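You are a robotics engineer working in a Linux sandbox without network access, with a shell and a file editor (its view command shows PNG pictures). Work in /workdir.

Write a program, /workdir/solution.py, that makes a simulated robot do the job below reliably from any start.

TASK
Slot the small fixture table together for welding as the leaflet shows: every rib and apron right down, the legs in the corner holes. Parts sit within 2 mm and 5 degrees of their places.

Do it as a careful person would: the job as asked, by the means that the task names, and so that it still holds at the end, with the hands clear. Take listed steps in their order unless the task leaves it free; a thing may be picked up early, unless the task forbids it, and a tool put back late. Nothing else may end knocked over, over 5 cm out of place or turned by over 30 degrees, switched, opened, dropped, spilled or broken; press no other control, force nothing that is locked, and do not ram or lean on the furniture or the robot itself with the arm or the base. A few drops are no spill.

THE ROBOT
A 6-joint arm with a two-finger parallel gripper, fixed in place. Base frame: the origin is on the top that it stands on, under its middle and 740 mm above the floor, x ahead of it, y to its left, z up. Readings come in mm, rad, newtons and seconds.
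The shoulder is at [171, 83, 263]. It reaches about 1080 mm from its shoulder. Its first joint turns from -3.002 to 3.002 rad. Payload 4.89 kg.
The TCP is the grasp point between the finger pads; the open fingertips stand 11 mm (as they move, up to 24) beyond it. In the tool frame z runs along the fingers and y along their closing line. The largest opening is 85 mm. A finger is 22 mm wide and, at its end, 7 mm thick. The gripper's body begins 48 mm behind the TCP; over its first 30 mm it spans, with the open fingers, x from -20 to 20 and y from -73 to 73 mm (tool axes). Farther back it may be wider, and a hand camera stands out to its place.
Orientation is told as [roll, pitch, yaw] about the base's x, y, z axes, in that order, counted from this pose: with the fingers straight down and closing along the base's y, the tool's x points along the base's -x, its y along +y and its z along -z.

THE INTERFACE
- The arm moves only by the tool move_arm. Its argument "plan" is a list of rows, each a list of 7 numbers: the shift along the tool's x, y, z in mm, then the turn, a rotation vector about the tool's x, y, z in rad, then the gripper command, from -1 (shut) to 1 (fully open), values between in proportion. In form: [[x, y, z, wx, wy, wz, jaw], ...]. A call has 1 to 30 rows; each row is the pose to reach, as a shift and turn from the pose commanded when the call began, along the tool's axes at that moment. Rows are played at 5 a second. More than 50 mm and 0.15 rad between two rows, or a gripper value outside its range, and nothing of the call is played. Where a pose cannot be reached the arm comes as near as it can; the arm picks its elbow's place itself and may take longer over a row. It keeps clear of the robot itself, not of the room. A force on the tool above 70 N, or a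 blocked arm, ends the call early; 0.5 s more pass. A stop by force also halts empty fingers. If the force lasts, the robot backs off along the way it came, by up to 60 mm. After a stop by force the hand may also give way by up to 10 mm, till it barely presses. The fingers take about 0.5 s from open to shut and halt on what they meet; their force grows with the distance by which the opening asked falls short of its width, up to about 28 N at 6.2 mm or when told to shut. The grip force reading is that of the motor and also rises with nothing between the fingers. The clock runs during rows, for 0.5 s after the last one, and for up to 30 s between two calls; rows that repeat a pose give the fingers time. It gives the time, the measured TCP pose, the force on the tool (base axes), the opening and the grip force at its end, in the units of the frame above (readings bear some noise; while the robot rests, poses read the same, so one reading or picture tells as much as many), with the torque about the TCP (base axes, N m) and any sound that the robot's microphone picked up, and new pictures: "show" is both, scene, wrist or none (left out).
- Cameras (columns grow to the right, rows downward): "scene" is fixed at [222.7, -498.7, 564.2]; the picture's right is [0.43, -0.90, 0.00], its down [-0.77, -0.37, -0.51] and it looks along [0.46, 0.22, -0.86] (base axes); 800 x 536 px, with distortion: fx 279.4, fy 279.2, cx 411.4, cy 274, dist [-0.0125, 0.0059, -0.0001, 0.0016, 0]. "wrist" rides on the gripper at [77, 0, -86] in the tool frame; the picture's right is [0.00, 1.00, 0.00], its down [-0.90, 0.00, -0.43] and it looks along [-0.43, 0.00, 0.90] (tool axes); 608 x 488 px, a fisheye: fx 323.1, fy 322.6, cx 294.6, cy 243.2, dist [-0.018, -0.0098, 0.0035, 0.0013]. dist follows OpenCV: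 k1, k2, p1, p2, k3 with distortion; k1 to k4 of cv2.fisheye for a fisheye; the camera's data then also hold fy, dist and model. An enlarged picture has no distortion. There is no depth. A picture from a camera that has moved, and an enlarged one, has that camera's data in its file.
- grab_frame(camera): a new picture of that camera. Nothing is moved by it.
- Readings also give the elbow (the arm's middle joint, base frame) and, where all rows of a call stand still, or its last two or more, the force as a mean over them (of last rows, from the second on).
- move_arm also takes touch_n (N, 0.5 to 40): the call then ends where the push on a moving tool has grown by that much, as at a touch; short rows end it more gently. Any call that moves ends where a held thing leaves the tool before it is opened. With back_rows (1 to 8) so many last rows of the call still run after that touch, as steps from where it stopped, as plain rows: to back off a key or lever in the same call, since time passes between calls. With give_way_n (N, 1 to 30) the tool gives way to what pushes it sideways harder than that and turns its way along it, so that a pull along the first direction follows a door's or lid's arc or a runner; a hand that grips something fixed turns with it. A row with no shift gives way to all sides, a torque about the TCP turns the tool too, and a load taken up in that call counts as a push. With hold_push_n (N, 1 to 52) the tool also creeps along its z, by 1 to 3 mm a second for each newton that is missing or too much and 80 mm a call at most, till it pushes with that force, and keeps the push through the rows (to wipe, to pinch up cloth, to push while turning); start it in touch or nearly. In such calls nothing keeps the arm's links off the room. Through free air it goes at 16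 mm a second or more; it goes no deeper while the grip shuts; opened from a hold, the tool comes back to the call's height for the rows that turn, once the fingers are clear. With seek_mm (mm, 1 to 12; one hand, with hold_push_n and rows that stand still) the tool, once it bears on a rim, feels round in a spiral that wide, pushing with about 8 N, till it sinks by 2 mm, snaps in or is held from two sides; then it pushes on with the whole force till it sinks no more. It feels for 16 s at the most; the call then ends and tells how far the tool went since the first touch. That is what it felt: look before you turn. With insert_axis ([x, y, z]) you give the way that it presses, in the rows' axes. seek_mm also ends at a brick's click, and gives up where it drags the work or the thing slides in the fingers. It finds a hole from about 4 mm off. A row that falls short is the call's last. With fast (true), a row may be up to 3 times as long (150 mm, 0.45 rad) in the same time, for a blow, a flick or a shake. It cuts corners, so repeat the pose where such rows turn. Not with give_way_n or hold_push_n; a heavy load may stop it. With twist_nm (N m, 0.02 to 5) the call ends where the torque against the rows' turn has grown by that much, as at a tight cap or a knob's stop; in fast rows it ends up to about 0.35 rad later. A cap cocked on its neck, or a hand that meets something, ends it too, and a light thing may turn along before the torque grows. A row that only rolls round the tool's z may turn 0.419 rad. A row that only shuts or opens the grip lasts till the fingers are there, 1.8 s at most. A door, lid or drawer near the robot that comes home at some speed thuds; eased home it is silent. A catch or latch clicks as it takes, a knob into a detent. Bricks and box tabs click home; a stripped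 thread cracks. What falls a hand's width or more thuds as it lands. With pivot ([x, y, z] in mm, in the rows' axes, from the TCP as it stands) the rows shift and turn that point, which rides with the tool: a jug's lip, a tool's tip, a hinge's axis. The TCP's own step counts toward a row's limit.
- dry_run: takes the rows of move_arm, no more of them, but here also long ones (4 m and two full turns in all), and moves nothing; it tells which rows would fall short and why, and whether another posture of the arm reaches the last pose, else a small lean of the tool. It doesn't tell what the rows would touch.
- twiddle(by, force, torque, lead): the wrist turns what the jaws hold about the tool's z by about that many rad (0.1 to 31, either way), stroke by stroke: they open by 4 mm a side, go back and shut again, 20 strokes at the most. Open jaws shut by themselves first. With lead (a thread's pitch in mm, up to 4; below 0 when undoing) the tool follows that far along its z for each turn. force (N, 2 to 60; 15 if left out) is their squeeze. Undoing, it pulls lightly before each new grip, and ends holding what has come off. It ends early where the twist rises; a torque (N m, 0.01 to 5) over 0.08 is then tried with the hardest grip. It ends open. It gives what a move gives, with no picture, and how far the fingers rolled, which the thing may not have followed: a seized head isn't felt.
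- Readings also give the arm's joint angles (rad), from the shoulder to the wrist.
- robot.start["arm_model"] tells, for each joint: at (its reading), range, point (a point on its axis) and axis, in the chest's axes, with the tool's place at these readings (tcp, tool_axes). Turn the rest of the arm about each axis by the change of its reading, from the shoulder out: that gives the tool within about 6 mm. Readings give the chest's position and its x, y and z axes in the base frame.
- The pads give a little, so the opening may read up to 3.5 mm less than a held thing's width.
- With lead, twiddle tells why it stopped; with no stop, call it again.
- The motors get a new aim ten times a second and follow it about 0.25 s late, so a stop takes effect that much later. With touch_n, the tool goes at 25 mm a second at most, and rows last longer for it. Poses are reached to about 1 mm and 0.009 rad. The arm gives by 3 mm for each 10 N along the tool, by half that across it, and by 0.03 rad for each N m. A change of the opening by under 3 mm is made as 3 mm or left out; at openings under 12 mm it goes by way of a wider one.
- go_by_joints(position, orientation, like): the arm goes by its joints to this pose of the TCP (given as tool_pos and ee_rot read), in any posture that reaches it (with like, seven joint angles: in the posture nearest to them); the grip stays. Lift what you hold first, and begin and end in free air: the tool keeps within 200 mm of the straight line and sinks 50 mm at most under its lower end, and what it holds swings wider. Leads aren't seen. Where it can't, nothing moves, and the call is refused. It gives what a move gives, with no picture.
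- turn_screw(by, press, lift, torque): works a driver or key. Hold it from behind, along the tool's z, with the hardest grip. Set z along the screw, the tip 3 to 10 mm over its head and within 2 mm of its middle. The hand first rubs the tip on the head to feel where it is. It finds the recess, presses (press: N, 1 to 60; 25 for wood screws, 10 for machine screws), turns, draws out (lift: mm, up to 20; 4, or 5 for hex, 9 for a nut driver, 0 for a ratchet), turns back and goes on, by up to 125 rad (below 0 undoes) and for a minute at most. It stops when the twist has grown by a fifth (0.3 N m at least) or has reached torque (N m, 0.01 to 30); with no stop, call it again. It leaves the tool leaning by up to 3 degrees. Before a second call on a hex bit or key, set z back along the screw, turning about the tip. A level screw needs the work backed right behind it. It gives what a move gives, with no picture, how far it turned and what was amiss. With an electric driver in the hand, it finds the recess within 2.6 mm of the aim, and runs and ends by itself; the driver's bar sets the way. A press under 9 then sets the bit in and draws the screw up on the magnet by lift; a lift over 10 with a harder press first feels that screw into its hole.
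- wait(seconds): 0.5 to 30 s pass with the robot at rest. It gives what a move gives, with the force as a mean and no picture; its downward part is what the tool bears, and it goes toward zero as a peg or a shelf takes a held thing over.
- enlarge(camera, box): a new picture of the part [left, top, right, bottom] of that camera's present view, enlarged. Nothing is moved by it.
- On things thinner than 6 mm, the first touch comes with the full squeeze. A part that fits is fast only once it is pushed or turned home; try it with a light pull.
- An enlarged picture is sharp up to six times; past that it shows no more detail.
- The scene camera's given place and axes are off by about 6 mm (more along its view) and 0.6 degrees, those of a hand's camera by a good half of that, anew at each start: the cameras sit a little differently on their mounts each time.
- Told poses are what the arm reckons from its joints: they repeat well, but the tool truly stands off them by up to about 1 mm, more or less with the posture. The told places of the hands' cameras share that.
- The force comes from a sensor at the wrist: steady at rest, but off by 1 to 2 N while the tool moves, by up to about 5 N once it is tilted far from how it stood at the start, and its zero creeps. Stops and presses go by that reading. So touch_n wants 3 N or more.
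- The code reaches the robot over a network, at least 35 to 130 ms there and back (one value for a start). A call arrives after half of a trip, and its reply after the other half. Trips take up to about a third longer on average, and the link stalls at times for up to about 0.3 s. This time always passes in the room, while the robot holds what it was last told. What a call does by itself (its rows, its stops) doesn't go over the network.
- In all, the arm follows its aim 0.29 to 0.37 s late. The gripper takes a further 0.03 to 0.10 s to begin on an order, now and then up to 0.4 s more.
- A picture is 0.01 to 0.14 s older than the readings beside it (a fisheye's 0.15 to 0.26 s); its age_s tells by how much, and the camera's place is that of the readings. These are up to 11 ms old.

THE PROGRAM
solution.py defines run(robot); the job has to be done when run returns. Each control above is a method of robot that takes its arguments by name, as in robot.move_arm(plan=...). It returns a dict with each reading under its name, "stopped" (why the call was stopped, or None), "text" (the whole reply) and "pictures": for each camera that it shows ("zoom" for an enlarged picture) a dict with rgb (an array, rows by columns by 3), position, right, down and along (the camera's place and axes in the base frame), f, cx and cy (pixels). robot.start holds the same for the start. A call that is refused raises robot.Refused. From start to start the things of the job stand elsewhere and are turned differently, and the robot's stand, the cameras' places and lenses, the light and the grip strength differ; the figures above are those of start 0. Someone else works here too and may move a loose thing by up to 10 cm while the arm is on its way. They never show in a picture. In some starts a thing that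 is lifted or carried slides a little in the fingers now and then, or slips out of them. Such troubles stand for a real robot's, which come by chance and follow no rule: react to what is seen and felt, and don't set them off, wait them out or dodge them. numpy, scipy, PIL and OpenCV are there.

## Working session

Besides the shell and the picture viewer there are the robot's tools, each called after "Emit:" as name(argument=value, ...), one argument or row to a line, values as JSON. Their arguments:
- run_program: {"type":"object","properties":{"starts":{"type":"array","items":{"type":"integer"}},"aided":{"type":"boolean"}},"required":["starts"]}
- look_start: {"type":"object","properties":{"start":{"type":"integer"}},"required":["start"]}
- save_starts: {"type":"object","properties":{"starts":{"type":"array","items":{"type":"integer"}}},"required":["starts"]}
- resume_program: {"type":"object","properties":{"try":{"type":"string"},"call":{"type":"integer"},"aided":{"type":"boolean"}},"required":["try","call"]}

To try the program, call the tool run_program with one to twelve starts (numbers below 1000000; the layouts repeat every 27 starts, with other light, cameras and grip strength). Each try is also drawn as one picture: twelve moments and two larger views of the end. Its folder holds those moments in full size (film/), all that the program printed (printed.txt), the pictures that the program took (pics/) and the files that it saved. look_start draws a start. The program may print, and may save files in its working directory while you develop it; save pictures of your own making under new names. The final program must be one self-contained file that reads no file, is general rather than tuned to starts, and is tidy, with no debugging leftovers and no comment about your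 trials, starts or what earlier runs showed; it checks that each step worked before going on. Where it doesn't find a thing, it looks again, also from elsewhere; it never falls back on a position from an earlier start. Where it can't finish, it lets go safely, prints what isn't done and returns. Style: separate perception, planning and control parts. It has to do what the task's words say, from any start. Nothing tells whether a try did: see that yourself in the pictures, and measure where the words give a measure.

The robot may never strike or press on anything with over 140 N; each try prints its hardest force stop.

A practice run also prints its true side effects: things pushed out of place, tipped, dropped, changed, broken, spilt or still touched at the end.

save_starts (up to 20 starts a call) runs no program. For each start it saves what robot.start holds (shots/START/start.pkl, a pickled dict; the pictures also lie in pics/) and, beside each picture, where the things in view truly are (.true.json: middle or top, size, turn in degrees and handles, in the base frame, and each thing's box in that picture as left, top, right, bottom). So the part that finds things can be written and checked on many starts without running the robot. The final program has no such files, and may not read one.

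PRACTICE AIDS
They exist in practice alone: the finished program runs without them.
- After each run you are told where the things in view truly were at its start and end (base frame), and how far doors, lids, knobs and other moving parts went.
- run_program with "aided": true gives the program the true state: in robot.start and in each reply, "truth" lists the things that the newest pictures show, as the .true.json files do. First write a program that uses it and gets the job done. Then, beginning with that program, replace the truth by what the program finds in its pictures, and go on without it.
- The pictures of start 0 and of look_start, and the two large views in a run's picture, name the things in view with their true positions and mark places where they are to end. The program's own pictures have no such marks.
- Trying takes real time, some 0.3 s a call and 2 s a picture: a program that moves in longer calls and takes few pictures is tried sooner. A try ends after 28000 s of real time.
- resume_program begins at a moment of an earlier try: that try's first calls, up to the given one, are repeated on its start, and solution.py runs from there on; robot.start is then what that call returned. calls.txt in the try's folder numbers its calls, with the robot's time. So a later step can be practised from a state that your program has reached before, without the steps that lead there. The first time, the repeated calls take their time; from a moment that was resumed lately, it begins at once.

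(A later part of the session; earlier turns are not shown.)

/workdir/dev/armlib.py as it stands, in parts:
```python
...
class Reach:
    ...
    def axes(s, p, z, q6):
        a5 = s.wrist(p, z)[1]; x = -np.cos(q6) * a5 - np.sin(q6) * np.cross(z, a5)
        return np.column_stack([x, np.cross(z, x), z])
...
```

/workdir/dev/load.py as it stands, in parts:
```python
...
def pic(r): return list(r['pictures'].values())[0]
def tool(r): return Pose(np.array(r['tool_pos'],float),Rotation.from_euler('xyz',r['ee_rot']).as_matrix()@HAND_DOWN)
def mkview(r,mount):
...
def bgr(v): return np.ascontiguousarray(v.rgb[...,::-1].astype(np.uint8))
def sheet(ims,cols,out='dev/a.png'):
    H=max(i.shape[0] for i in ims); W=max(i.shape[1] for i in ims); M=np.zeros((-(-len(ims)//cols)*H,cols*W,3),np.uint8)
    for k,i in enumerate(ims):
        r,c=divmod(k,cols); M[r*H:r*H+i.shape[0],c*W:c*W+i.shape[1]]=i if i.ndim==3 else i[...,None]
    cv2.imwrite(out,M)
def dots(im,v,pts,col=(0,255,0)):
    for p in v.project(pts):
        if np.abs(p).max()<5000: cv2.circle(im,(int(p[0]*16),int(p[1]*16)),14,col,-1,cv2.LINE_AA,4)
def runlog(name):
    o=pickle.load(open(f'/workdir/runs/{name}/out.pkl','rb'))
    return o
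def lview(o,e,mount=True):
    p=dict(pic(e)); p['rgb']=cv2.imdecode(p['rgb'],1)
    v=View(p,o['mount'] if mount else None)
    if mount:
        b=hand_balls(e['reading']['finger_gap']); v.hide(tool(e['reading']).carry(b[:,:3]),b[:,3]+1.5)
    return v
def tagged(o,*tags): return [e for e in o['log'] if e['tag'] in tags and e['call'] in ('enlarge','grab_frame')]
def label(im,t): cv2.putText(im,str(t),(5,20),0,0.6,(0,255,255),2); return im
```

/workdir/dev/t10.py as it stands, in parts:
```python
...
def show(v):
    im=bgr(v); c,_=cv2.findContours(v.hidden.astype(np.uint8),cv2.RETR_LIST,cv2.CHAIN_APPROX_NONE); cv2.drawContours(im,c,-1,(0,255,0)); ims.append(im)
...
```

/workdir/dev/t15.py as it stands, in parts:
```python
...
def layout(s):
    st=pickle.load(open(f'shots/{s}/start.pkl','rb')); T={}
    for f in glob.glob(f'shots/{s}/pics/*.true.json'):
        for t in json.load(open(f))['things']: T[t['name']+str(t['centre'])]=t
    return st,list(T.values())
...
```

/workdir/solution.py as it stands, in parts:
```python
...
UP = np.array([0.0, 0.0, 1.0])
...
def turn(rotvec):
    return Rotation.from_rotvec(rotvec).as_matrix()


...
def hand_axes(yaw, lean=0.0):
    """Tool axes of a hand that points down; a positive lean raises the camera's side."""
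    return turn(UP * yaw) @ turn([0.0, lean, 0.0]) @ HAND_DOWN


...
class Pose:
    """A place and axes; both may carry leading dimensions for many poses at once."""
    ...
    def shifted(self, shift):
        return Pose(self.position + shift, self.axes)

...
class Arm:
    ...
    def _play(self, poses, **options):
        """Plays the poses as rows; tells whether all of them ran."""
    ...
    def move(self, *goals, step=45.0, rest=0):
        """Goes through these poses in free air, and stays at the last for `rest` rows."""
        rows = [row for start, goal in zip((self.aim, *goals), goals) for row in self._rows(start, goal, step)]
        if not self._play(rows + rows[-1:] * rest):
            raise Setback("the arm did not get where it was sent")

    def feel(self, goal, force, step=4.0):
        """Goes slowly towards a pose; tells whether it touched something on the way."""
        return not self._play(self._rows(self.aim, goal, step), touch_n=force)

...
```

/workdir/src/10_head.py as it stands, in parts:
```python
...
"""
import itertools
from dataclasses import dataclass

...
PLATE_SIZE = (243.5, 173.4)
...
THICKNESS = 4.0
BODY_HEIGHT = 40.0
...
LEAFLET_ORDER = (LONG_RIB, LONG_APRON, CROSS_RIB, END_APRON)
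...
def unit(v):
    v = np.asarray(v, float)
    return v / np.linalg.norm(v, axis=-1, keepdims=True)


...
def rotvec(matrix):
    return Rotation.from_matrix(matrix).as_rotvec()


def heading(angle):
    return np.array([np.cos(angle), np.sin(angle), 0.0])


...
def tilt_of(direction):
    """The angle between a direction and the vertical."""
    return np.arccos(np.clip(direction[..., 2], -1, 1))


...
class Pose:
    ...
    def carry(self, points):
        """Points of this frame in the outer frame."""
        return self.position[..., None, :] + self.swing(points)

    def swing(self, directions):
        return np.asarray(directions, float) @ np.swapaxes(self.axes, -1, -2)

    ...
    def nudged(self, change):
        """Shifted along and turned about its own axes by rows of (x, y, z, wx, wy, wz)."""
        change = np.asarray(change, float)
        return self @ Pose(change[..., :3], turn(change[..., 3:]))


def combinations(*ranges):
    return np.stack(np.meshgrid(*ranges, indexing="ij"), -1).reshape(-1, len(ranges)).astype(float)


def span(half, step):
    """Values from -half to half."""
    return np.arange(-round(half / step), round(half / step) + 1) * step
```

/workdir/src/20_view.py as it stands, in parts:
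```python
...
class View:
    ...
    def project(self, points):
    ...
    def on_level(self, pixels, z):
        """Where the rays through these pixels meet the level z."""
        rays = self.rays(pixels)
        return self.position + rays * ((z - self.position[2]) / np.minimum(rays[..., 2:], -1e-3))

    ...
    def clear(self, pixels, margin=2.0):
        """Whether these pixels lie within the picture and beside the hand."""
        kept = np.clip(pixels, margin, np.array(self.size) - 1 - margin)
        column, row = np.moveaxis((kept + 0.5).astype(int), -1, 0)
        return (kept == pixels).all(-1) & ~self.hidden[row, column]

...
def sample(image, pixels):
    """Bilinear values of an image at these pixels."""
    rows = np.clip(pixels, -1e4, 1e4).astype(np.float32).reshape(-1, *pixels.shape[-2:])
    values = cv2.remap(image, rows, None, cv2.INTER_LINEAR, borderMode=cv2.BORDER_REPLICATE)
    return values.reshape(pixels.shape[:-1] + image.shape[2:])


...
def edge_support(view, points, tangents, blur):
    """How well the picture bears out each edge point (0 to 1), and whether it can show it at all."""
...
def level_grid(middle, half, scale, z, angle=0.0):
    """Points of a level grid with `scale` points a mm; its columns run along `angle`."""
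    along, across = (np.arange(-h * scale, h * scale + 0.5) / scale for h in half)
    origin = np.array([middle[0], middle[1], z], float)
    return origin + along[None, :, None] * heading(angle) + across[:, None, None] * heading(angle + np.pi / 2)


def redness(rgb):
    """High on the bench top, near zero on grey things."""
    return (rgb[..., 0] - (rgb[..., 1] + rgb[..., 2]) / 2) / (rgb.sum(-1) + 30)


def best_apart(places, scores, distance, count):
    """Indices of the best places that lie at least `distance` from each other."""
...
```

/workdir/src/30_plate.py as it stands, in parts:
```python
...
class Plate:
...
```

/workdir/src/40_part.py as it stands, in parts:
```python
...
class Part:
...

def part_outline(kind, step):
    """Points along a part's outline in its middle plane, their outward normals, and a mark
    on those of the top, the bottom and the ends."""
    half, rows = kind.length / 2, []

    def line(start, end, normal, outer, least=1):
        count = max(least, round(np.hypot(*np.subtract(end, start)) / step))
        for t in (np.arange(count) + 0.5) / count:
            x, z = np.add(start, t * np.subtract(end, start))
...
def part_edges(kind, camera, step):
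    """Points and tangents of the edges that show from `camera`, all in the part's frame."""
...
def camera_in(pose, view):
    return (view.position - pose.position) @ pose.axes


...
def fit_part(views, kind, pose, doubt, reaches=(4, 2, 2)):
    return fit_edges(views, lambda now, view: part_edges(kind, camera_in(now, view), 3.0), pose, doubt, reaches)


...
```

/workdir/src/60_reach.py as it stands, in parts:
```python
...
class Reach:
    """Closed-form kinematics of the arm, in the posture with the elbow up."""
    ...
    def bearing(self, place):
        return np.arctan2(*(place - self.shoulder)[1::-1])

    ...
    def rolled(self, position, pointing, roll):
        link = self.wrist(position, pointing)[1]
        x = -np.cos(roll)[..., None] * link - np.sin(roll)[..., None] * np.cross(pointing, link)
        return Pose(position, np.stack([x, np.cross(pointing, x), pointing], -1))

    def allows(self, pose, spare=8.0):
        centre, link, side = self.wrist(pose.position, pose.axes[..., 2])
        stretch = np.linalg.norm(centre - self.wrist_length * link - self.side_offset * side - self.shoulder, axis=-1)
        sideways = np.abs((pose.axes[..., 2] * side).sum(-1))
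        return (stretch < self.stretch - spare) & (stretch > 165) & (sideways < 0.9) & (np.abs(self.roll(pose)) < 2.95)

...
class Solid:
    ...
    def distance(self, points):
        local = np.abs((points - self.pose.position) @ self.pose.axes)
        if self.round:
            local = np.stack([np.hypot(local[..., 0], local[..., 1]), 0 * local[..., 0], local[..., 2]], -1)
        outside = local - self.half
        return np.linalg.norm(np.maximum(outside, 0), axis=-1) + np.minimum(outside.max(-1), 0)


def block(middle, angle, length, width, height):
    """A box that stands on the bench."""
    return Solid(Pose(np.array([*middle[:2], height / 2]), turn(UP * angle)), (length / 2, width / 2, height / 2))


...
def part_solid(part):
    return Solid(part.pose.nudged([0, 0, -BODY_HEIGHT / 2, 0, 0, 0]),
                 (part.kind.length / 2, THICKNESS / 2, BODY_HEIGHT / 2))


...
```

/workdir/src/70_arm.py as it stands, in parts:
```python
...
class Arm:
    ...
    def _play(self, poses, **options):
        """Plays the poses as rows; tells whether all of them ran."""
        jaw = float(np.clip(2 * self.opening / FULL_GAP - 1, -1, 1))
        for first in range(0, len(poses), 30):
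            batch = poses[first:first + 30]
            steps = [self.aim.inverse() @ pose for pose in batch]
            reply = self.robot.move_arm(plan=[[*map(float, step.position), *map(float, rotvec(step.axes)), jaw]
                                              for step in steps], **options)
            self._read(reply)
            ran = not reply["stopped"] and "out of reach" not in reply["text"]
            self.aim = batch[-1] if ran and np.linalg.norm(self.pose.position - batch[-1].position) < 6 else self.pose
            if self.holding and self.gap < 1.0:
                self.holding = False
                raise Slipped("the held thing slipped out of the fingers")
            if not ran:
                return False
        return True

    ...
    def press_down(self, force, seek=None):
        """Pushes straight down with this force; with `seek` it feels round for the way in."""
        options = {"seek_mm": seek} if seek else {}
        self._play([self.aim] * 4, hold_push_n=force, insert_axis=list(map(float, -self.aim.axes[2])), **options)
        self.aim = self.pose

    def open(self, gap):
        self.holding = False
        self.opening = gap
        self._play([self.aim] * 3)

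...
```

```bash
cd /workdir; python - <<'EOF'
exec(open('dev/load.py').read())
for s,which in ((46,(1,7,8)),(29,(6,)),(30,(0,1))):
    o=runlog(f'010_start{s}'); L=o['log']; H=[i for i,e in enumerate(L) if e['tag']=='hover']
    for k in which:
        i=H[k]; prev=tool(L[i]['reading']); print(s,k)
        for e in L[i+1:i+7]:
            r=np.array(e['kw']['plan'][-1]); now=tool(e['reading'])
            print('   cmd',(prev.axes@r[:3]).round(1),(prev.axes@r[3:6]*1000).round(0),'got',(now.position-prev.position).round(1),(rotvec(now.axes@prev.axes.T)*1000).round(0),e['reading']['joint angles'][4:],'T' if 'touch_n' in e['kw'] else '')
            prev=now
            if 'touch_n' in e['kw']: break
EOF
```

```text
46 1
   cmd [-0.6 -0.6  0. ] [ 0.  0. -0.] got [-1.2 -0.3  0.3] [0. 0. 0.] [2.274, 1.559, 0.101] 
   cmd [-0.  -0.2  0. ] [ 1. -3. -2.] got [0. 0. 0.] [0. 0. 0.] [2.274, 1.559, 0.101] 
   cmd [-0.  -0.2  0. ] [ 1. -3. -2.] got [ 0.1 -0.7 -0.9] [ 1. -9. -8.] [2.274, 1.55, 0.105] 
   cmd [-0.1  0.3  0.7] [0. 4. 4.] got [0.4 0.3 1.7] [-1.  7.  6.] [2.271, 1.557, 0.101] 
   cmd [ -0.  -0. -13.] [0. 0. 0.] got [-0.5  0.4 -7.2] [0. 0. 0.] [2.286, 1.557, 0.101] T
46 7
   cmd [-0.6  1.1  0. ] [-0.  0. -1.] got [-0.3  0.9  0.4] [0. 0. 0.] [2.225, 1.737, -1.374] 
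   cmd [-0.1  0.  -0.4] [1. 0. 1.] got [-0.1  0.1 -0.8] [0. 0. 0.] [2.225, 1.737, -1.374] 
   cmd [-0.  -0.1  0.3] [1. 0. 1.] got [ 0.  -0.1  0. ] [0. 0. 0.] [2.225, 1.737, -1.374] 
   cmd [-0.   0.   0.3] [1. 0. 1.] got [0.  0.1 0.4] [0. 0. 0.] [2.225, 1.737, -1.374] 
   cmd [  0.   -0.1 -49. ] [0. 0. 0.] got [  0.   -0.1 -27.8] [ 0. -1.  9.] [2.279, 1.735, -1.384] T
46 8
   cmd [-0.   0.3  0. ] [0. 0. 0.] got [0.1 0.  0.1] [0. 0. 0.] [2.449, 1.735, -1.292] 
   cmd [0.2 0.2 0.2] [-2. -0.  2.] got [0. 0. 0.] [0. 0. 0.] [2.449, 1.735, -1.292] 
   cmd [0.2 0.2 0.2] [-2. -0.  2.] got [1.2 0.2 0.3] [0. 0. 0.] [2.447, 1.735, -1.29] 
   cmd [-0.8  0.  -0.1] [-2. -0.  2.] got [-1.2  0.  -0.2] [0. 0. 0.] [2.449, 1.735, -1.292] 
   cmd [ -0.    0.3 -49. ] [0. 0. 0.] got [  1.3   0.4 -34.1] [-9. -2.  8.] [2.552, 1.735, -1.295] T
29 6
   cmd [0.  0.1 0. ] [-0.  0. -2.] got [0.  0.  0.1] [0. 0. 0.] [2.473, 1.723, -1.126] 
   cmd [0.4 0.5 0.1] [-1. -1. -2.] got [0.6 1.  0.2] [0. 0. 0.] [2.471, 1.723, -1.124] 
   cmd [-0.  -0.3 -0.1] [-1. -1. -2.] got [0. 0. 0.] [0. 0. 0.] [2.471, 1.723, -1.124] 
   cmd [-0.  -0.3 -0.1] [-1. -1. -2.] got [-0.1 -1.4 -0.2] [-2. -3. -5.] [2.477, 1.719, -1.121] 
   cmd [ -0.    0.1 -49. ] [0. 0. 0.] got [  0.1   0.4 -28.4] [0. 0. 0.] [2.562, 1.719, -1.121] T
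30 0
   cmd [ 0.7 -0.3  0. ] [ 0. -0.  4.] got [0.  0.1 0.3] [0. 0. 8.] [2.26, 1.524, 0.269] 
   cmd [ 0.3 -0.2 -0.1] [-1.  2. -2.] got [ 1.1 -0.6  0. ] [0. 0. 0.] [2.258, 1.524, 0.271] 
   cmd [-0.5  0.3 -0.1] [-1.  2. -2.] got [-0.9  0.8 -0.6] [-2.  9. -8.] [2.26, 1.531, 0.283] 
   cmd [ 0.2 -0.3  0.4] [ 0. -5.  5.] got [ 0.1 -0.9  0.2] [-0. -9.  9.] [2.26, 1.524, 0.269] 
   cmd [  0.   0. -13.] [0. 0. 0.] got [-0.2  0.5 -6.3] [0. 0. 0.] [2.274, 1.524, 0.269] T
30 1
   cmd [ 0.9 -0.8 -0. ] [-0. -0.  1.] got [ 0.  -1.1  0.5] [0. 0. 0.] [2.283, 1.534, 0.19] 
   cmd [0.4 0.5 0.2] [-2.  0.  0.] got [1.1 0.3 0.2] [0. 0. 0.] [2.281, 1.534, 0.192] 
   cmd [-0.5  0.2 -0. ] [-2.  0.  0.] got [-1.4  0.9  0.1] [0. 0. 0.] [2.283, 1.534, 0.19] 
   cmd [ 0.6 -0.5 -0.1] [-2.  0.  0.] got [ 1.3 -0.9 -0.1] [-9. -2. -0.] [2.295, 1.534, 0.192] 
   cmd [  0.  -0. -13.] [ 0.  0. -0.] got [ 0.   0.3 -5. ] [ 1.  0. -0.] [2.306, 1.534, 0.192] T
```

```bash
cd /workdir; python - <<'EOF'
exec(open('dev/load.py').read())
import matplotlib; matplotlib.use('Agg'); import matplotlib.pyplot as plt
fig,ax=plt.subplots(4,6,figsize=(18,9))
for k,s in enumerate((29,30,46,47)):
    o=runlog(f'010_start{s}'); P=[];R=[]
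    for e in o['log']:
        if e['call']=='move_arm' and not e['stopped'] and 'hold_push_n' not in e['kw'] and 'touch_n' not in e['kw']:
            P.append(e['tool_pos']);R.append(e['ee_rot'])
    P=np.array(P);R=np.array(R)
    for j in range(3):
        ps=np.linspace(0.6,2.5,2000); ax[k,j].plot(ps,[abs(np.exp(2j*np.pi*P[:,j]/p).mean()) for p in ps])
        ps=np.linspace(0.004,0.02,2000); ax[k,3+j].plot(ps,[abs(np.exp(2j*np.pi*R[np.abs(R[:,j])>0.03,j]/p).mean()) for p in ps])
plt.tight_layout(); plt.savefig('dev/a.png',dpi=70)
EOF
```

```text
Traceback (most recent call last):
  File "<stdin>", line 2, in <module>
ModuleNotFoundError: No module named 'matplotlib'
```

View /workdir/dev/a.png

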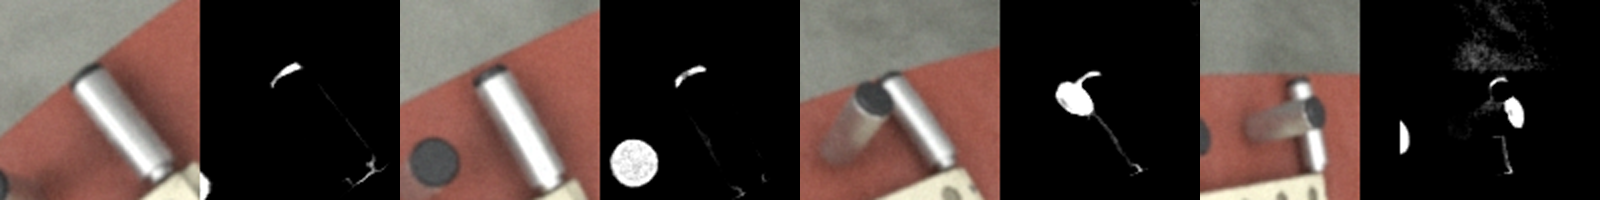

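```bash
cd /workdir; python - <<'EOF'
exec(open('dev/load.py').read())
for k,s in enumerate((29,30,46,47)):
    o=runlog(f'010_start{s}'); P=[];R=[];Q=[]
    for e in o['log']:
        if e['call']=='move_arm' and not e['stopped'] and 'hold_push_n' not in e['kw'] and 'touch_n' not in e['kw']:
            P.append(e['tool_pos']);R.append(e['ee_rot']);Q.append(e['joint angles'])
    P=np.array(P);R=np.array(R);Q=np.array(Q); out=[]
    for X,ps in ((P,np.linspace(0.6,2.5,6000)),(R,np.linspace(0.004,0.02,6000)),(Q[:,[0,1,3,4,5,6]],np.linspace(0.0013,0.02,26000))):
        for j in range(X.shape[1]):
            x=np.unique(X[:,j]); a=np.abs(np.exp(2j*np.pi*x[None]/ps[:,None]).mean(1)); out.append('%.4f:%.2f'%(ps[a.argmax()],a.max()))
    print(s,len(P),*out)
o=runlog('010_start30'); L=o['log']
for e in L[28:60]:
    if e['call']=='move_arm': print(e['n'],len(e['kw']['plan']),e['tool_pos'],e['ee_rot'])
EOF
```

```text
29 163 2.0100:0.30 2.1345:0.27 2.2067:0.18 0.0081:0.34 0.0047:0.28 0.0093:0.32 0.0023:0.55 0.0017:0.49 0.0017:0.58 0.0023:0.52 0.0023:0.48 0.0017:0.58
30 162 1.0003:0.28 2.3796:0.27 2.2004:0.20 0.0085:0.24 0.0193:0.38 0.0173:0.31 0.0017:0.60 0.0017:0.59 0.0017:0.55 0.0023:0.48 0.0023:0.55 0.0017:0.59
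46 158 0.9414:0.27 1.6338:0.24 2.4816:0.20 0.0068:0.33 0.0164:0.38 0.0044:0.35 0.0023:0.49 0.0023:0.53 0.0017:0.59 0.0023:0.57 0.0023:0.52 0.0017:0.51
47 163 0.9481:0.26 2.3467:0.26 1.0510:0.22 0.0149:0.28 0.0198:0.26 0.0049:0.30 0.0023:0.55 0.0017:0.54 0.0017:0.57 0.0023:0.45 0.0023:0.51 0.0023:0.53
30 2 [353.9, -813.5, 79.8] [0.002, 0.166, -1.572]
31 11 [353.7, -813.6, 53.0] [0.002, 0.166, -1.572]
32 4 [353.7, -813.7, 52.6] [0.002, 0.166, -1.572]
33 4 [354.0, -813.4, 77.7] [0.002, 0.166, -1.572]
34 18 [354.2, -503.4, 88.9] [0.002, 0.169, -1.574]
35 4 [354.7, -503.7, 59.1] [0.002, 0.169, -1.574]
37 3 [354.7, -503.6, 59.4] [0.002, 0.169, -1.566]
38 2 [355.8, -504.2, 59.4] [0.002, 0.169, -1.566]
39 2 [354.9, -503.4, 58.8] [-0.007, 0.167, -1.576]
40 2 [355.0, -504.3, 59.0] [0.002, 0.167, -1.566]
41 7 [354.8, -503.8, 52.7] [0.002, 0.167, -1.566]
42 4 [354.3, -502.5, 48.4] [0.014, 0.148, -1.573]
43 3 [354.2, -502.5, 48.3] [0.014, 0.148, -1.573]
44 6 [354.2, -502.8, 122.9] [0.014, 0.148, -1.573]
46 16 [245.1, -813.9, 127.5] [-0.014, 0.164, -1.572]
48 2 [245.2, -813.9, 79.1] [-0.014, 0.169, -1.573]
49 11 [245.4, -814.4, 52.7] [-0.014, 0.167, -1.573]
50 4 [245.8, -814.3, 52.8] [-0.012, 0.169, -1.571]
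51 4 [245.5, -813.8, 76.5] [-0.014, 0.169, -1.573]
52 19 [304.8, -504.2, 119.0] [0.003, 0.173, -1.569]
53 8 [305.1, -504.1, 58.6] [0.003, 0.173, -1.569]
55 3 [305.1, -505.2, 59.1] [0.003, 0.173, -1.569]
56 2 [306.2, -504.9, 59.3] [0.003, 0.173, -1.569]
57 2 [304.8, -504.0, 59.4] [0.003, 0.173, -1.569]
58 2 [306.1, -504.9, 59.3] [0.005, 0.164, -1.569]
59 7 [306.1, -504.6, 54.3] [0.005, 0.165, -1.569]
60 4 [305.1, -504.1, 48.6] [0.005, 0.164, -1.569]
```

```bash
cd /workdir; cat > dev/exp3.py <<'EOF'


def run(robot):
    arm = Arm(robot); np.set_printoptions(precision=1, suppress=True, linewidth=250)
    home = Pose(np.array([354.3, -503.1, 170.2]), hand_axes(-np.pi / 2, 0.17))
    arm.move(arm.aim.shifted(60 * UP), home, rest=2)
    def err(g): return np.r_[arm.pose.position - g.position, 1000 * rotvec(arm.pose.axes @ g.axes.T)]
    def off(d): return Pose(home.position + d[:3], turn(d[3:]) @ home.axes)
    for j, st in ((0, 0.25), (1, 0.25), (5, 0.002), (4, 0.002)):
        out = []
        for k in list(range(1, 13)) + list(range(11, -1, -1)):
            d = np.zeros(6); d[j] = st * k; arm._play([off(d)] * 2); out.append(err(home)[j])
        print('axis', j, np.array(out))
    rng = np.random.default_rng(1)
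    for name, size in (('gentle', 0), ('jump1', 1), ('jump2', 2.5)):
        E = []
        for k in range(10):
            g = rng.uniform(-1, 1, 6) * [2, 2, 2, .02, .02, .02]
            if size: arm._play([off(g + size * np.array([2, 2, 2, .02, .02, .02]))] * 2 + [off(g)] * 3)
            else: arm.move(off(g + [0, 0, 20, 0, 0, 0]), off(g), rest=2)
            e1 = err(off(g)); arm.feel(off(g - [0, 0, 12, 0, 0, 0]), 8, 3); E.append(np.r_[e1, err(off(g - [0, 0, 12, 0, 0, 0]))])
        E = np.array(E); print(name, E.mean(0), E.std(0))
EOF
cat src/*.py dev/exp3.py > solution.py
```

```text
(no output)
```

Emit:
run_program(
  starts=[30],
  aided=true,
)

```text
start 30: the program ran to its end; ended at 215 s after 157 calls; force stops 0; side effects: none; picture: runs/011_start30/film.png
truly, at the start (base frame, mm): long rib middle [354.0, -810.0, 27.0], turned 90.0 degrees; long apron middle [318.0, -810.0, 27.0], turned 90.0 degrees; long apron middle [282.0, -810.0, 27.0], turned 90.0 degrees; long rib middle [246.0, -810.0, 27.0], turned 90.0 degrees; cross rib middle [330.0, -282.0, 27.0], turned 180.0 degrees; end apron middle [330.0, -246.0, 27.0], turned 180.0 degrees; cross rib middle [330.0, -210.0, 27.0], turned 180.0 degrees; cross rib middle [330.0, -174.0, 27.0], turned 180.0 degrees; end apron middle [330.0, -138.0, 27.0], turned 180.0 degrees; table leg middle [403.0, -948.0, 41.0], turned 30.0 degrees; table leg middle [511.0, -891.0, 41.0], turned -167.0 degrees; table leg middle [506.0, -774.0, 41.0], turned -139.0 degrees; table leg middle [465.0, -647.0, 41.0], turned -124.0 degrees
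truly, at the end (base frame, mm): long rib middle [354.0, -810.0, 27.0], turned 90.0 degrees; long apron middle [318.0, -810.0, 27.0], turned 90.0 degrees; long apron middle [282.0, -810.0, 27.0], turned 90.0 degrees; long rib middle [246.0, -810.0, 27.0], turned 90.0 degrees; cross rib middle [330.0, -282.0, 27.0], turned 180.0 degrees; end apron middle [330.0, -246.0, 27.0], turned 180.0 degrees; cross rib middle [330.0, -210.0, 27.0], turned 180.0 degrees; cross rib middle [330.0, -174.0, 27.0], turned 180.0 degrees; end apron middle [330.0, -138.0, 27.0], turned 180.0 degrees; table leg middle [403.0, -948.0, 41.0], turned 30.0 degrees; table leg middle [511.0, -891.0, 41.0], turned -167.0 degrees; table leg middle [506.0, -774.0, 41.0], turned -139.0 degrees; table leg middle [465.0, -647.0, 41.0], turned -124.0 degrees; fixture table leaflet middle [36.0, -536.0, 133.0], turned 80.0 degrees
axis 0 [-0.2 -0.2  0.7  0.6  0.7  0.6  0.6  1.9  1.8  1.8  1.8  1.8  1.8  1.8  1.8  1.8  1.8  0.8  0.8  0.8  0.8  0.8 -0.5 -0.5]
axis 1 [-0.1 -0.1 -0.1  1.2  1.2  1.2  1.2  1.2  2.2  2.2  2.2  2.2  2.2  2.2  2.2  2.2  1.2  1.2  1.2  1.2 -0.1 -0.1 -0.1 -0.1]
axis 5 [-3.5  4.5  4.5  4.5  4.5 13.5 13.5 13.5 13.5 13.5 22.5 22.5 22.5 22.5 22.5 13.5 13.5 13.5 13.5  4.5  4.5  4.5  4.5  4.5]
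axis 4 [-2.   6.9  6.9  6.9  6.9  6.9 15.8 15.8 15.8 15.8 15.8 25.6 25.6 25.6 15.8 15.8 15.8 15.8  6.9  6.9  6.9  6.9  6.9 -2. ]
gentle [-0.2  0.2 -0.1  1.  -1.1  0.3 -0.1  0.1 -0.   1.  -1.1  0.3] [0.2 0.2 0.1 2.1 2.3 3.2 0.2 0.2 0.3 2.1 2.3 3.2]
jump1 [ 0.1  0.3 -0.1  1.5  1.   1.2  0.2  0.3  0.   2.   1.   1.4] [0.2 0.3 0.3 2.  2.1 1.9 0.2 0.4 0.4 2.2 2.1 1.6]
jump2 [ 0.3  0.4  0.3  0.   0.7  0.4  0.2  0.3 -0.   0.2  0.9  0.5] [0.2 0.2 0.3 1.9 1.3 2.4 0.1 0.2 0.3 2.2 1.2 2.2]
```

```bash
cd /workdir; cat > dev/t20.py <<'EOF'
exec(open('dev/load.py').read())
ims=[]
for s in (29,32,43,46,47):
    o=runlog(f'010_start{s}'); V=[lview(o,e) for e in tagged(o,'first','survey')]
    grid=level_grid(o['plate'][0],(500,750),0.4,0); n=np.zeros(grid.shape[:2]); bare=n.copy(); col=np.zeros(grid.shape)
    for v in V:
        px=v.project(grid); ok=v.clear(px)&(np.linalg.norm(grid-v.position,axis=-1)<2.6*v.position[2])
        n+=ok; bare+=ok*(sample(redness(v.rgb),px)>0.1); col+=ok[...,None]*sample(v.rgb,px)
    im=(col/np.maximum(n,1)[...,None])[...,::-1].astype(np.uint8); m=np.dstack([(n>0)*90+(bare>0)*165]*3).astype(np.uint8)
    ims.append(label(np.vstack([im[::-1],m[::-1]]),s))
sheet(ims,5)
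EOF
python dev/t20.py
```

```text
(no output)
```

View /workdir/dev/a.png

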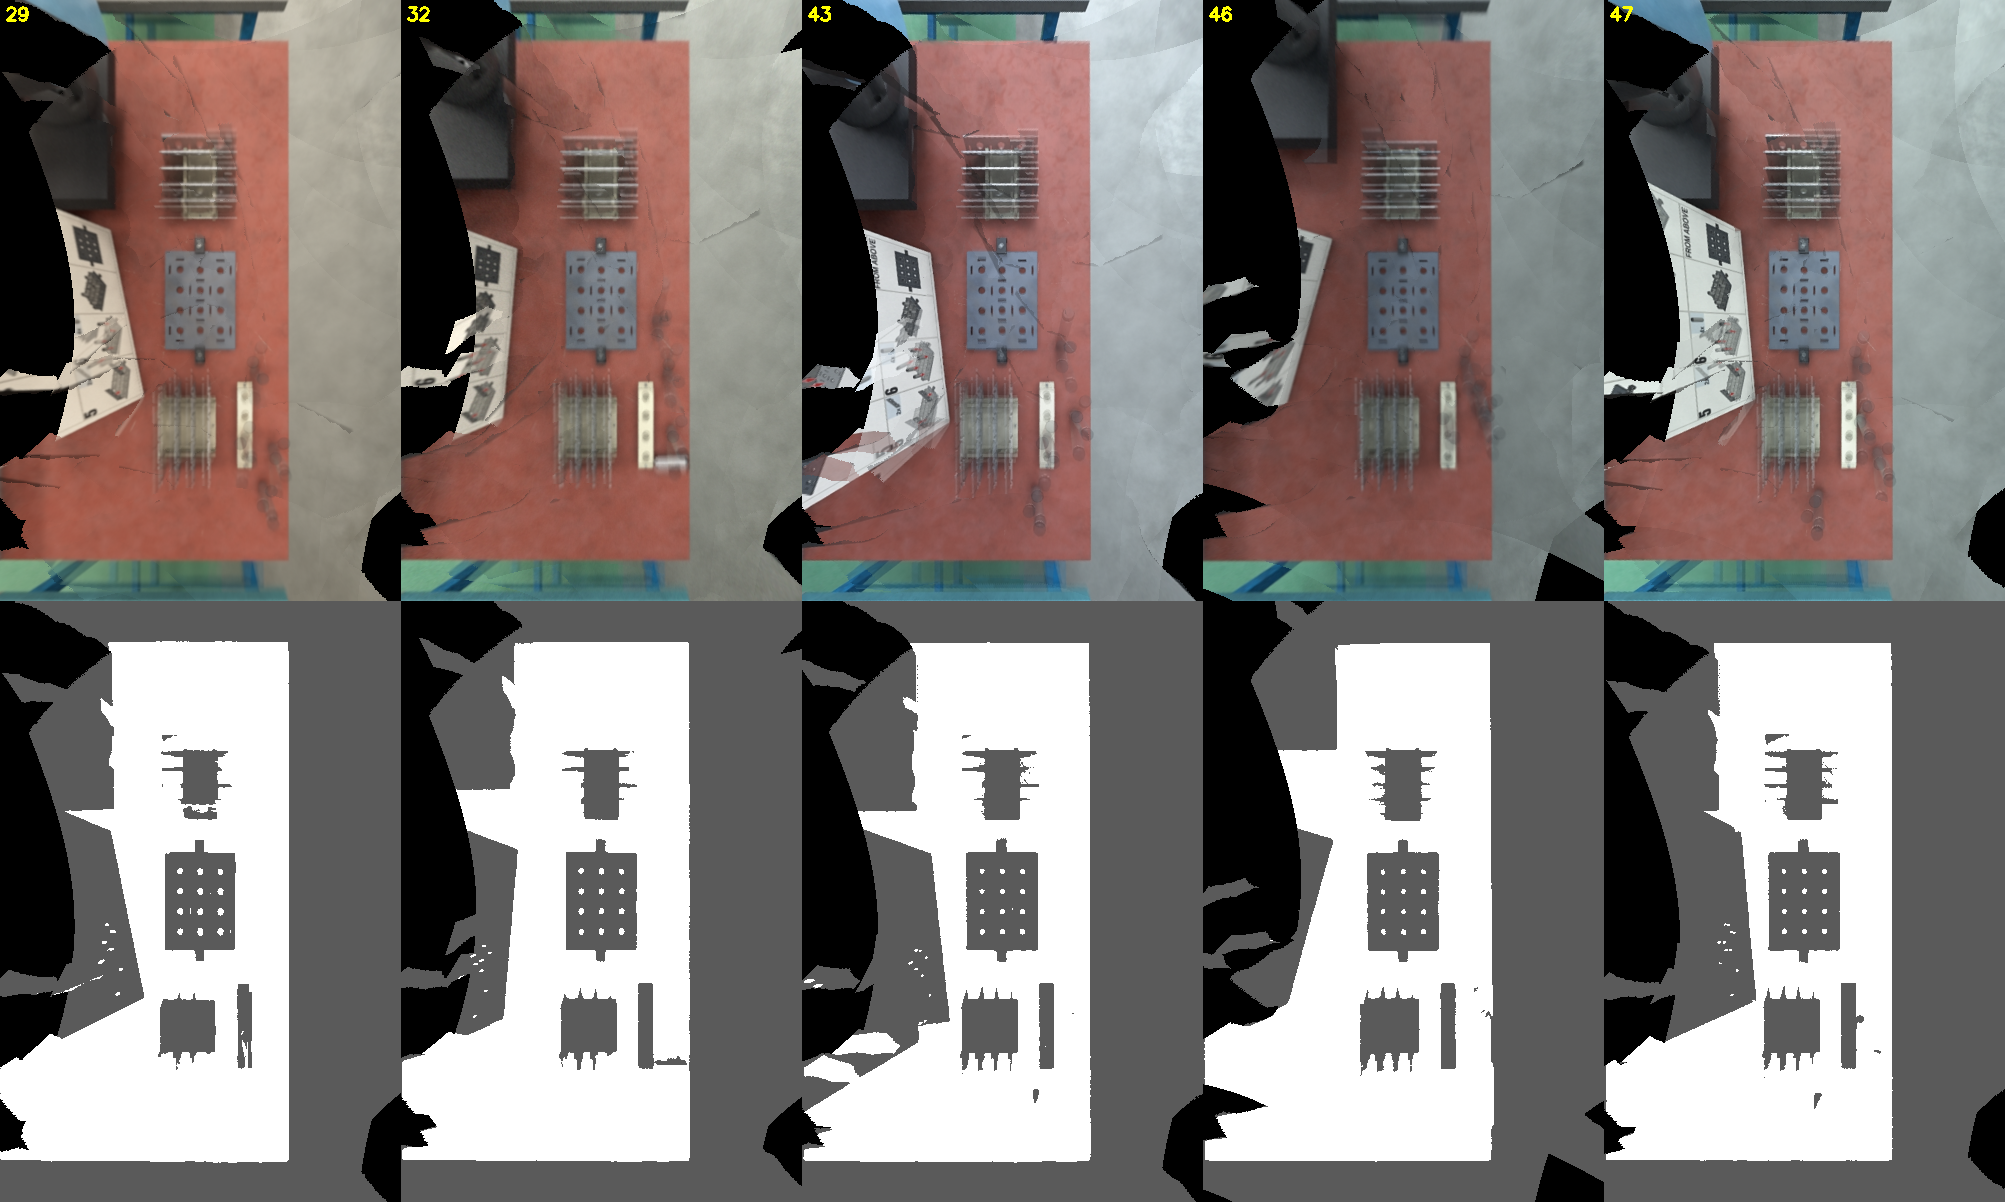

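```bash
cd /workdir; cat > src/45_stray.py <<'EOF'
# ======================================================================================
# Perception: a rib or apron that lies about in any pose
# ======================================================================================

def straight_edges(views, least, count):
    """End points of straight edges above the bench that several pictures show."""
    heights = combinations(np.arange(0, 91, 2.5), np.arange(0, 91, 2.5))
    shares = np.linspace(0, 1, 9)[:, None]
    edges, scores = [], []
    for view in views:
        lines = cv2.createLineSegmentDetector().detect(np.ascontiguousarray(view.rgb[..., 2]).astype(np.uint8))[0]
        lines = np.zeros((0, 2, 2)) if lines is None else lines.reshape(-1, 2, 2)
        lengths = np.linalg.norm(np.diff(view.on_level(lines, 20), axis=1)[:, 0], axis=-1)
        for i in np.argsort(-lengths)[:min(80, np.sum(lengths > least))]:
            ends = view.on_level(lines[i], heights[np.abs(np.diff(heights)[:, 0]) < 0.8 * lengths[i], :, None])
            along = unit(ends[:, 1:] - ends[:, :1])
            found = [edge_support(other, ends[:, :1] + shares * (ends[:, 1:] - ends[:, :1]), along, 1.2)[0].mean(1)
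                     for other in views if other is not view]
            support = np.mean(np.sqrt(found), 0)
            edges.append(ends[np.argmax(support)])
            scores.append(support.max() * min(lengths[i], 70) ** 0.3)
    edges = np.reshape(edges, (-1, 2, 3))
    return edges[best_apart(edges.mean(1), scores, 3, count)]


def outline_support(views, kind, poses, blur):
    """Mean edge support for the outline of a part at each of these poses, however they lie."""
    points, normals, _ = part_outline(kind, 12.0)
    tangents = poses.swing(np.cross([0, 1.0, 0], normals))
    total, count = 0, 0
    for view in views:
        facing_camera = (unit(view.position - poses.position) * poses.axes[..., 1]).sum(-1)
        face = np.sign(facing_camera)[:, None, None] * [0, THICKNESS / 2, 0]
        support, seen = edge_support(view, poses.carry(points + face), tangents, blur)
        weight = np.minimum(np.abs(facing_camera) / 0.3, 1)
        total, count = total + weight * support.sum(1), count + weight * seen.sum(1)
    depth = np.maximum(-poses.carry(part_corners(kind))[..., 2].min(-1), 0)
    return total / np.maximum(count, 1.3 * len(points)) - 0.01 * depth


def part_corners(kind):
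    return combinations((-kind.length / 2, kind.length / 2), [0], (0, -BODY_HEIGHT))


def poses_along(views, kind, edge):
    """Part poses that have this edge for one of their long edges."""
    x, rolls = unit(edge[1] - edge[0]), np.radians(np.arange(0, 360, 3))
    level = unit(np.cross(UP, x))
    across = np.outer(np.cos(rolls), np.cross(level, x)) + np.outer(np.sin(rolls), level)
    other = np.linspace(*edge, 9) + BODY_HEIGHT * across[:, None]
    support = np.mean([edge_support(view, other, x, 1.5)[0].mean(1) for view in views], 0) * (other[:, 4, 2] > -3)
    shifts = combinations(span(kind.length / 2, 2.0), (-THICKNESS / 2, THICKNESS / 2), [0], [0], [0], [0])
    poses = []
    for way in across[[0, *best_apart(across, support, 0.15, 2)]]:
        for top, z in ((edge.mean(0), -way), (edge.mean(0) + BODY_HEIGHT * way, way)):
            poses.append(Pose(top, np.stack([x, np.cross(z, x), z], -1)).nudged(shifts))
    return Pose(np.concatenate([p.position for p in poses]), np.concatenate([p.axes for p in poses]))


def climb_part(views, kind, pose):
    scale = np.array([1, 1, 1, 1 / 30, 1 / 90, 1 / 90])
    for size, moves in zip(np.geomspace(2.0, 0.3, 8), np.random.default_rng(0).normal(size=(8, 150, 6))):
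        moves[0] = 0
        poses = pose.nudged(moves * size * scale)
        support = outline_support(views, kind, poses, 1.2 if size < 0.8 else 2.5)
        pose = poses[np.argmax(support)]
    return pose, support.max()


def find_stray_part(views, kind, solids):
    """The best-fitting pose of a part that is none of these solids, and how well it fits."""
    def inside(points, depth):
        return np.min([solid.distance(points) for solid in solids], 0) < -depth

    edges = straight_edges(views, 22, 150)
    edges = edges[~inside(np.linspace(edges[:, 0], edges[:, 1], 5), -1.5).all(0)][:50]
    starts = []
    for edge in edges:
        poses = poses_along(views, kind, edge)
        support = outline_support(views, kind, poses, 2.0)
        starts.append((support.max(), poses[np.argmax(support)]))
    climbed = [climb_part(views, kind, pose) for _, pose in sorted(starts, key=lambda start: -start[0])[:14]]
    middle_line = combinations(np.linspace(-0.45, 0.45, 10) * kind.length, [0], (-8, -32))
    climbed = [(pose, support) for pose, support in climbed if inside(pose.carry(middle_line), -1).mean() < 0.4]
    fits = [fit_part(views, kind, pose, (2, 2, 2, 0.06, 0.02, 0.02))
            for pose, _ in sorted(climbed, key=lambda found: -found[1])[:4]]
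    return max(fits, key=lambda fit: fit[1], default=(None, 0.0))
EOF
python - <<'EOF'
s=open('/workdir/src/40_part.py').read()
s=s.replace("def part_outline(kind, step):","@functools.cache\ndef part_outline(kind, step):")
open('/workdir/src/40_part.py','w').write(s)
s=open('/workdir/src/10_head.py').read()
s=s.replace("import itertools\n","import functools\nimport itertools\n")
open('/workdir/src/10_head.py','w').write(s)
EOF
cat > dev/t21.py <<'EOF'
exec(open('dev/load.py').read())
K={k.name:k for k in LEAFLET_ORDER}; ims=[]
for s,name in ((32,'long apron'),(43,'long rib')):
    o=runlog(f'010_start{s}'); E=tagged(o,'fallenz')[:3]; V=[lview(o,e) for e in E]; pl=Plate(*o['plate'])
    T={t['name']+str(t['centre']):t for e in E for t in e['truth'] if t['name'] in K}.values()
    so=[part_solid(Part(K[t['name']],Pose(np.array(t['centre'])+22.7*UP,turn(UP*np.radians(t['yaw']))))) for t in T if t['tilt']<2]+[block(pl.centre,pl.yaw,*PLATE_SIZE,6)]
    t0=time.time(); p,sh=find_stray_part(V,K[name],so)
    print(s,len(V),time.time()-t0,sh,p.carry([[0,0,-22.7]]),np.degrees(tilt_of(p.axes[:,2])),[(t['centre'],t['tilt']) for t in T if t['tilt']>=2])
    for v in V:
        im=bgr(v); dots(im,v,p.carry(part_edges(K[name],camera_in(p,v),4.0)[0])); ims.append(im)
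sheet(ims,3)
EOF
python dev/t21.py
```

```text
32 3 5.600579261779785 0.976056338028169 [[ 257.0591 -642.0026   20.2082]] 89.33450186236159 [([257.0, -641.0, 20.0], 90)]
43 3 4.409904956817627 0.9116945107398569 [[ 256.1738 -657.7428   41.835 ]] 11.079339885724911 [([257.0, -656.0, 41.0], 11)]
```

View /workdir/dev/a.png

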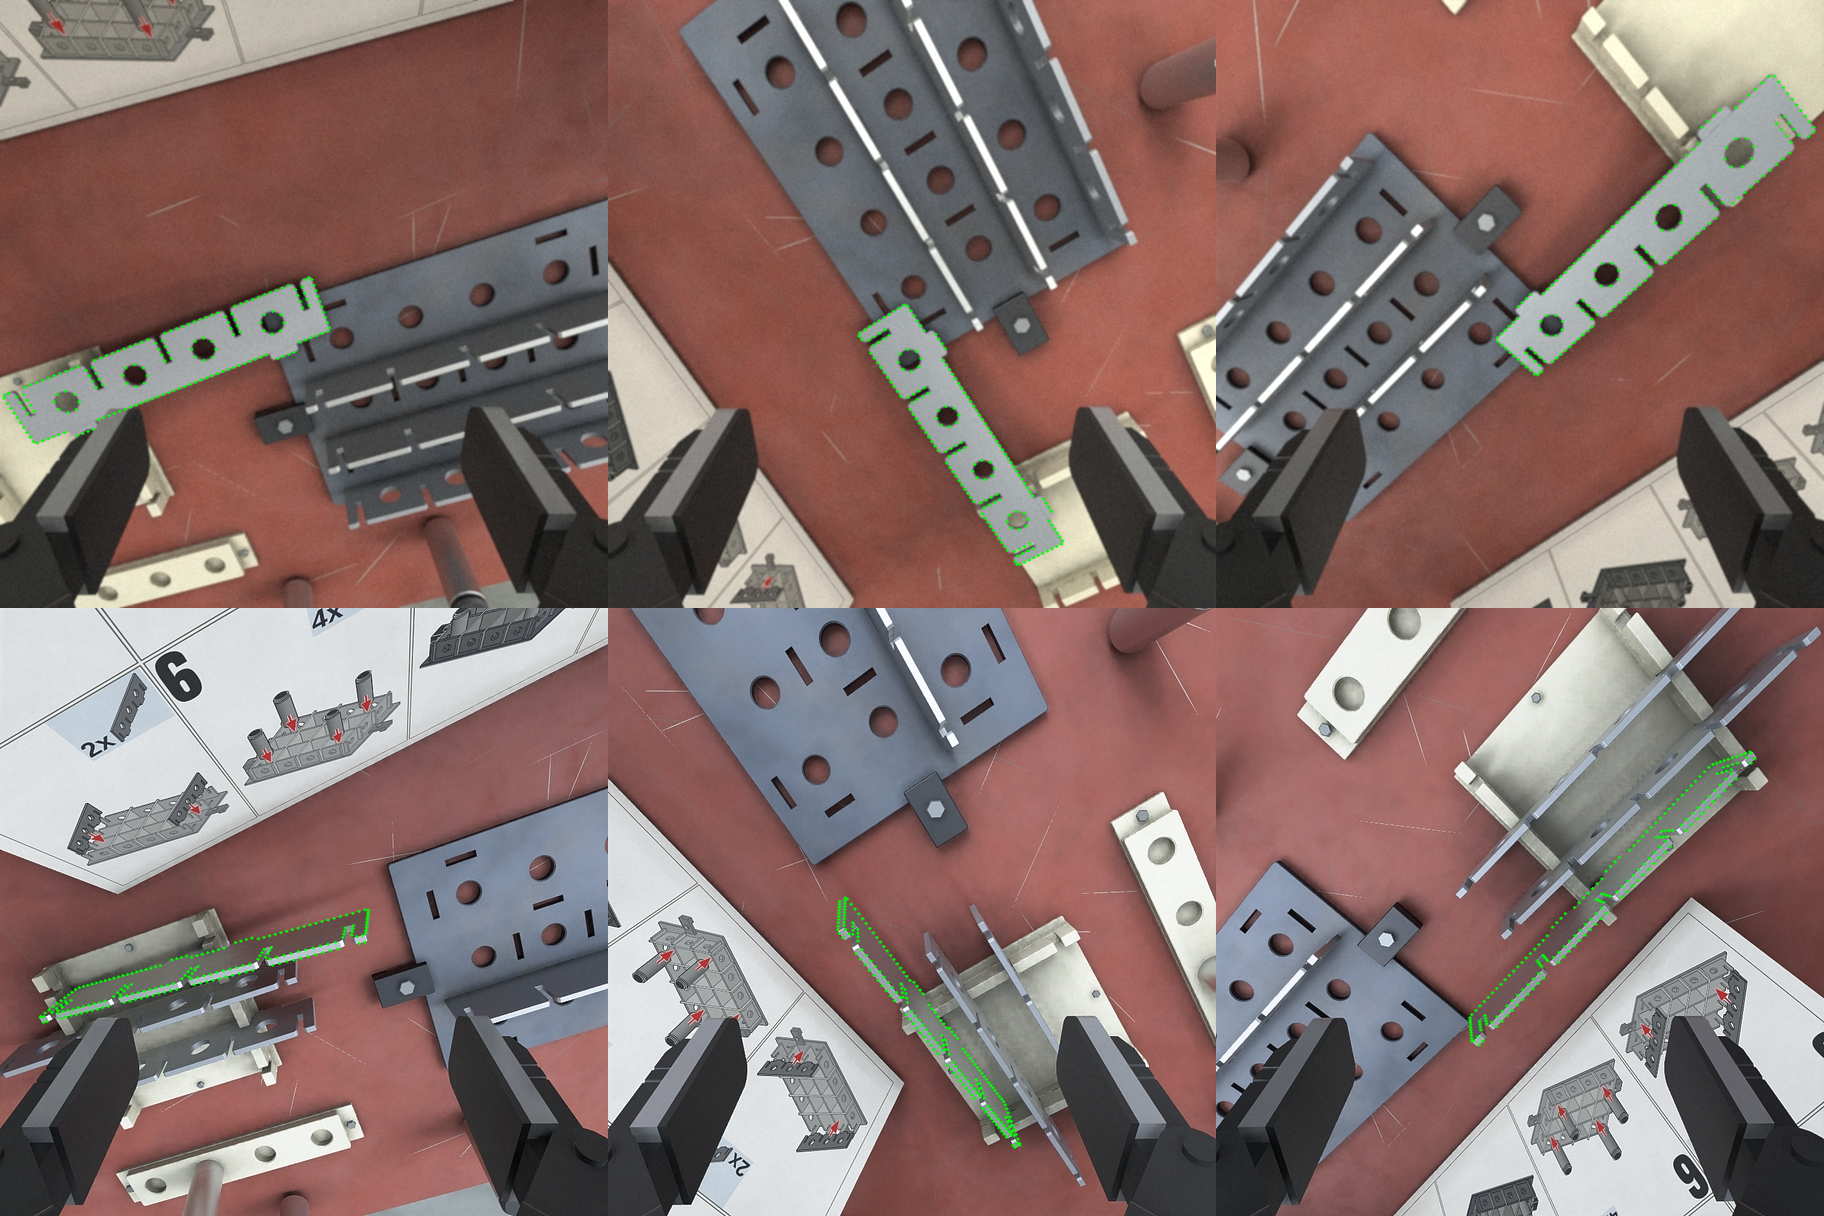

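```bash
cd /workdir; cat > dev/t22.py <<'EOF'
exec(open('dev/t15.py').read().split("if __name__")[0])
for s in (1,5,6,9,15,18):
    st,T=layout(s); R=Reach(st); print(s,'shoulder',R.shoulder.round(),R.stretch.round(),[(t['centre'],t['yaw'],t['tilt']) for t in T if t['name']=='table leg'])
    for t in T:
        if t['name']=='table leg' and t['tilt']==90:
            c=np.array(t['centre']); b=R.bearing(c); out=[]
            for d in np.radians([-90,-60,-30,0,30,60,90]):
                ok=[k for k in range(0,70,2) if R.allows(R.rolled(c+[0,0,10],np.sin(np.radians(k))*heading(b+d)-np.cos(np.radians(k))*UP,np.array(0.)),3)]
                out.append(ok[0] if ok else None)
            print('   ',c,'bearing',np.degrees(b).round(),'axis',t['yaw']+90,'min tilt by azimuth',out)
EOF
python dev/t22.py
```

```text
1 shoulder [ 60.   0. 263.] 817.0 [([502.0, -835.0, 41.0], -42.0, 0), ([440.0, -735.0, 46.0], 90.0, 0), ([381.0, -639.0, 36.0], -41.0, 40), ([495.0, -424.0, 41.0], 142.0, 0)]
5 shoulder [ 60.   0. 263.] 817.0 [([501.0, -846.0, 12.0], 91.0, 90), ([503.0, -772.0, 41.0], -93.0, 0), ([494.0, -629.0, 41.0], 2.0, 0), ([468.0, -497.0, 41.0], 28.0, 0)]
    [ 501. -846.   12.] bearing -62.0 axis 181.0 min tilt by azimuth [None, 18, 10, 8, 10, 16, None]
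6 shoulder [ 60.  -0. 263.] 817.0 [([417.0, -953.0, 12.0], 174.0, 90), ([472.0, -828.0, 41.0], 72.0, 0), ([487.0, -592.0, 41.0], 89.0, 0), ([483.0, -648.0, 41.0], 165.0, 0)]
    [ 417. -953.   12.] bearing -69.0 axis 264.0 min tilt by azimuth [None, None, 34, 28, 32, None, None]
9 shoulder [ 60.   0. 263.] 817.0 [([464.0, -952.0, 12.0], 13.0, 90), ([519.0, -875.0, 41.0], -167.0, 0), ([516.0, -754.0, 41.0], 46.0, 0), ([417.0, -667.0, 41.0], -129.0, 0)]
    [ 464. -952.   12.] bearing -67.0 axis 103.0 min tilt by azimuth [None, None, None, 34, 42, None, None]
15 shoulder [ 60.   0. 263.] 817.0 [([452.0, -941.0, 12.0], -90.0, 90), ([456.0, -876.0, 12.0], -90.0, 90), ([464.0, -751.0, 41.0], -105.0, 0), ([381.0, -742.0, 41.0], 125.0, 0)]
    [ 452. -941.   12.] bearing -67.0 axis 0.0 min tilt by azimuth [None, None, 36, 28, 32, None, None]
    [ 456. -876.   12.] bearing -66.0 axis 0.0 min tilt by azimuth [None, 22, 12, 10, 12, 20, None]
18 shoulder [ 60.   0. 263.] 817.0 [([500.0, -863.0, 12.0], -92.0, 90), ([389.0, -795.0, 41.0], 174.0, 0), ([488.0, -660.0, 41.0], 28.0, 0), ([461.0, -567.0, 41.0], 78.0, 0)]
    [ 500. -863.   12.] bearing -63.0 axis -2.0 min tilt by azimuth [None, 28, 14, 12, 14, 26, None]
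```

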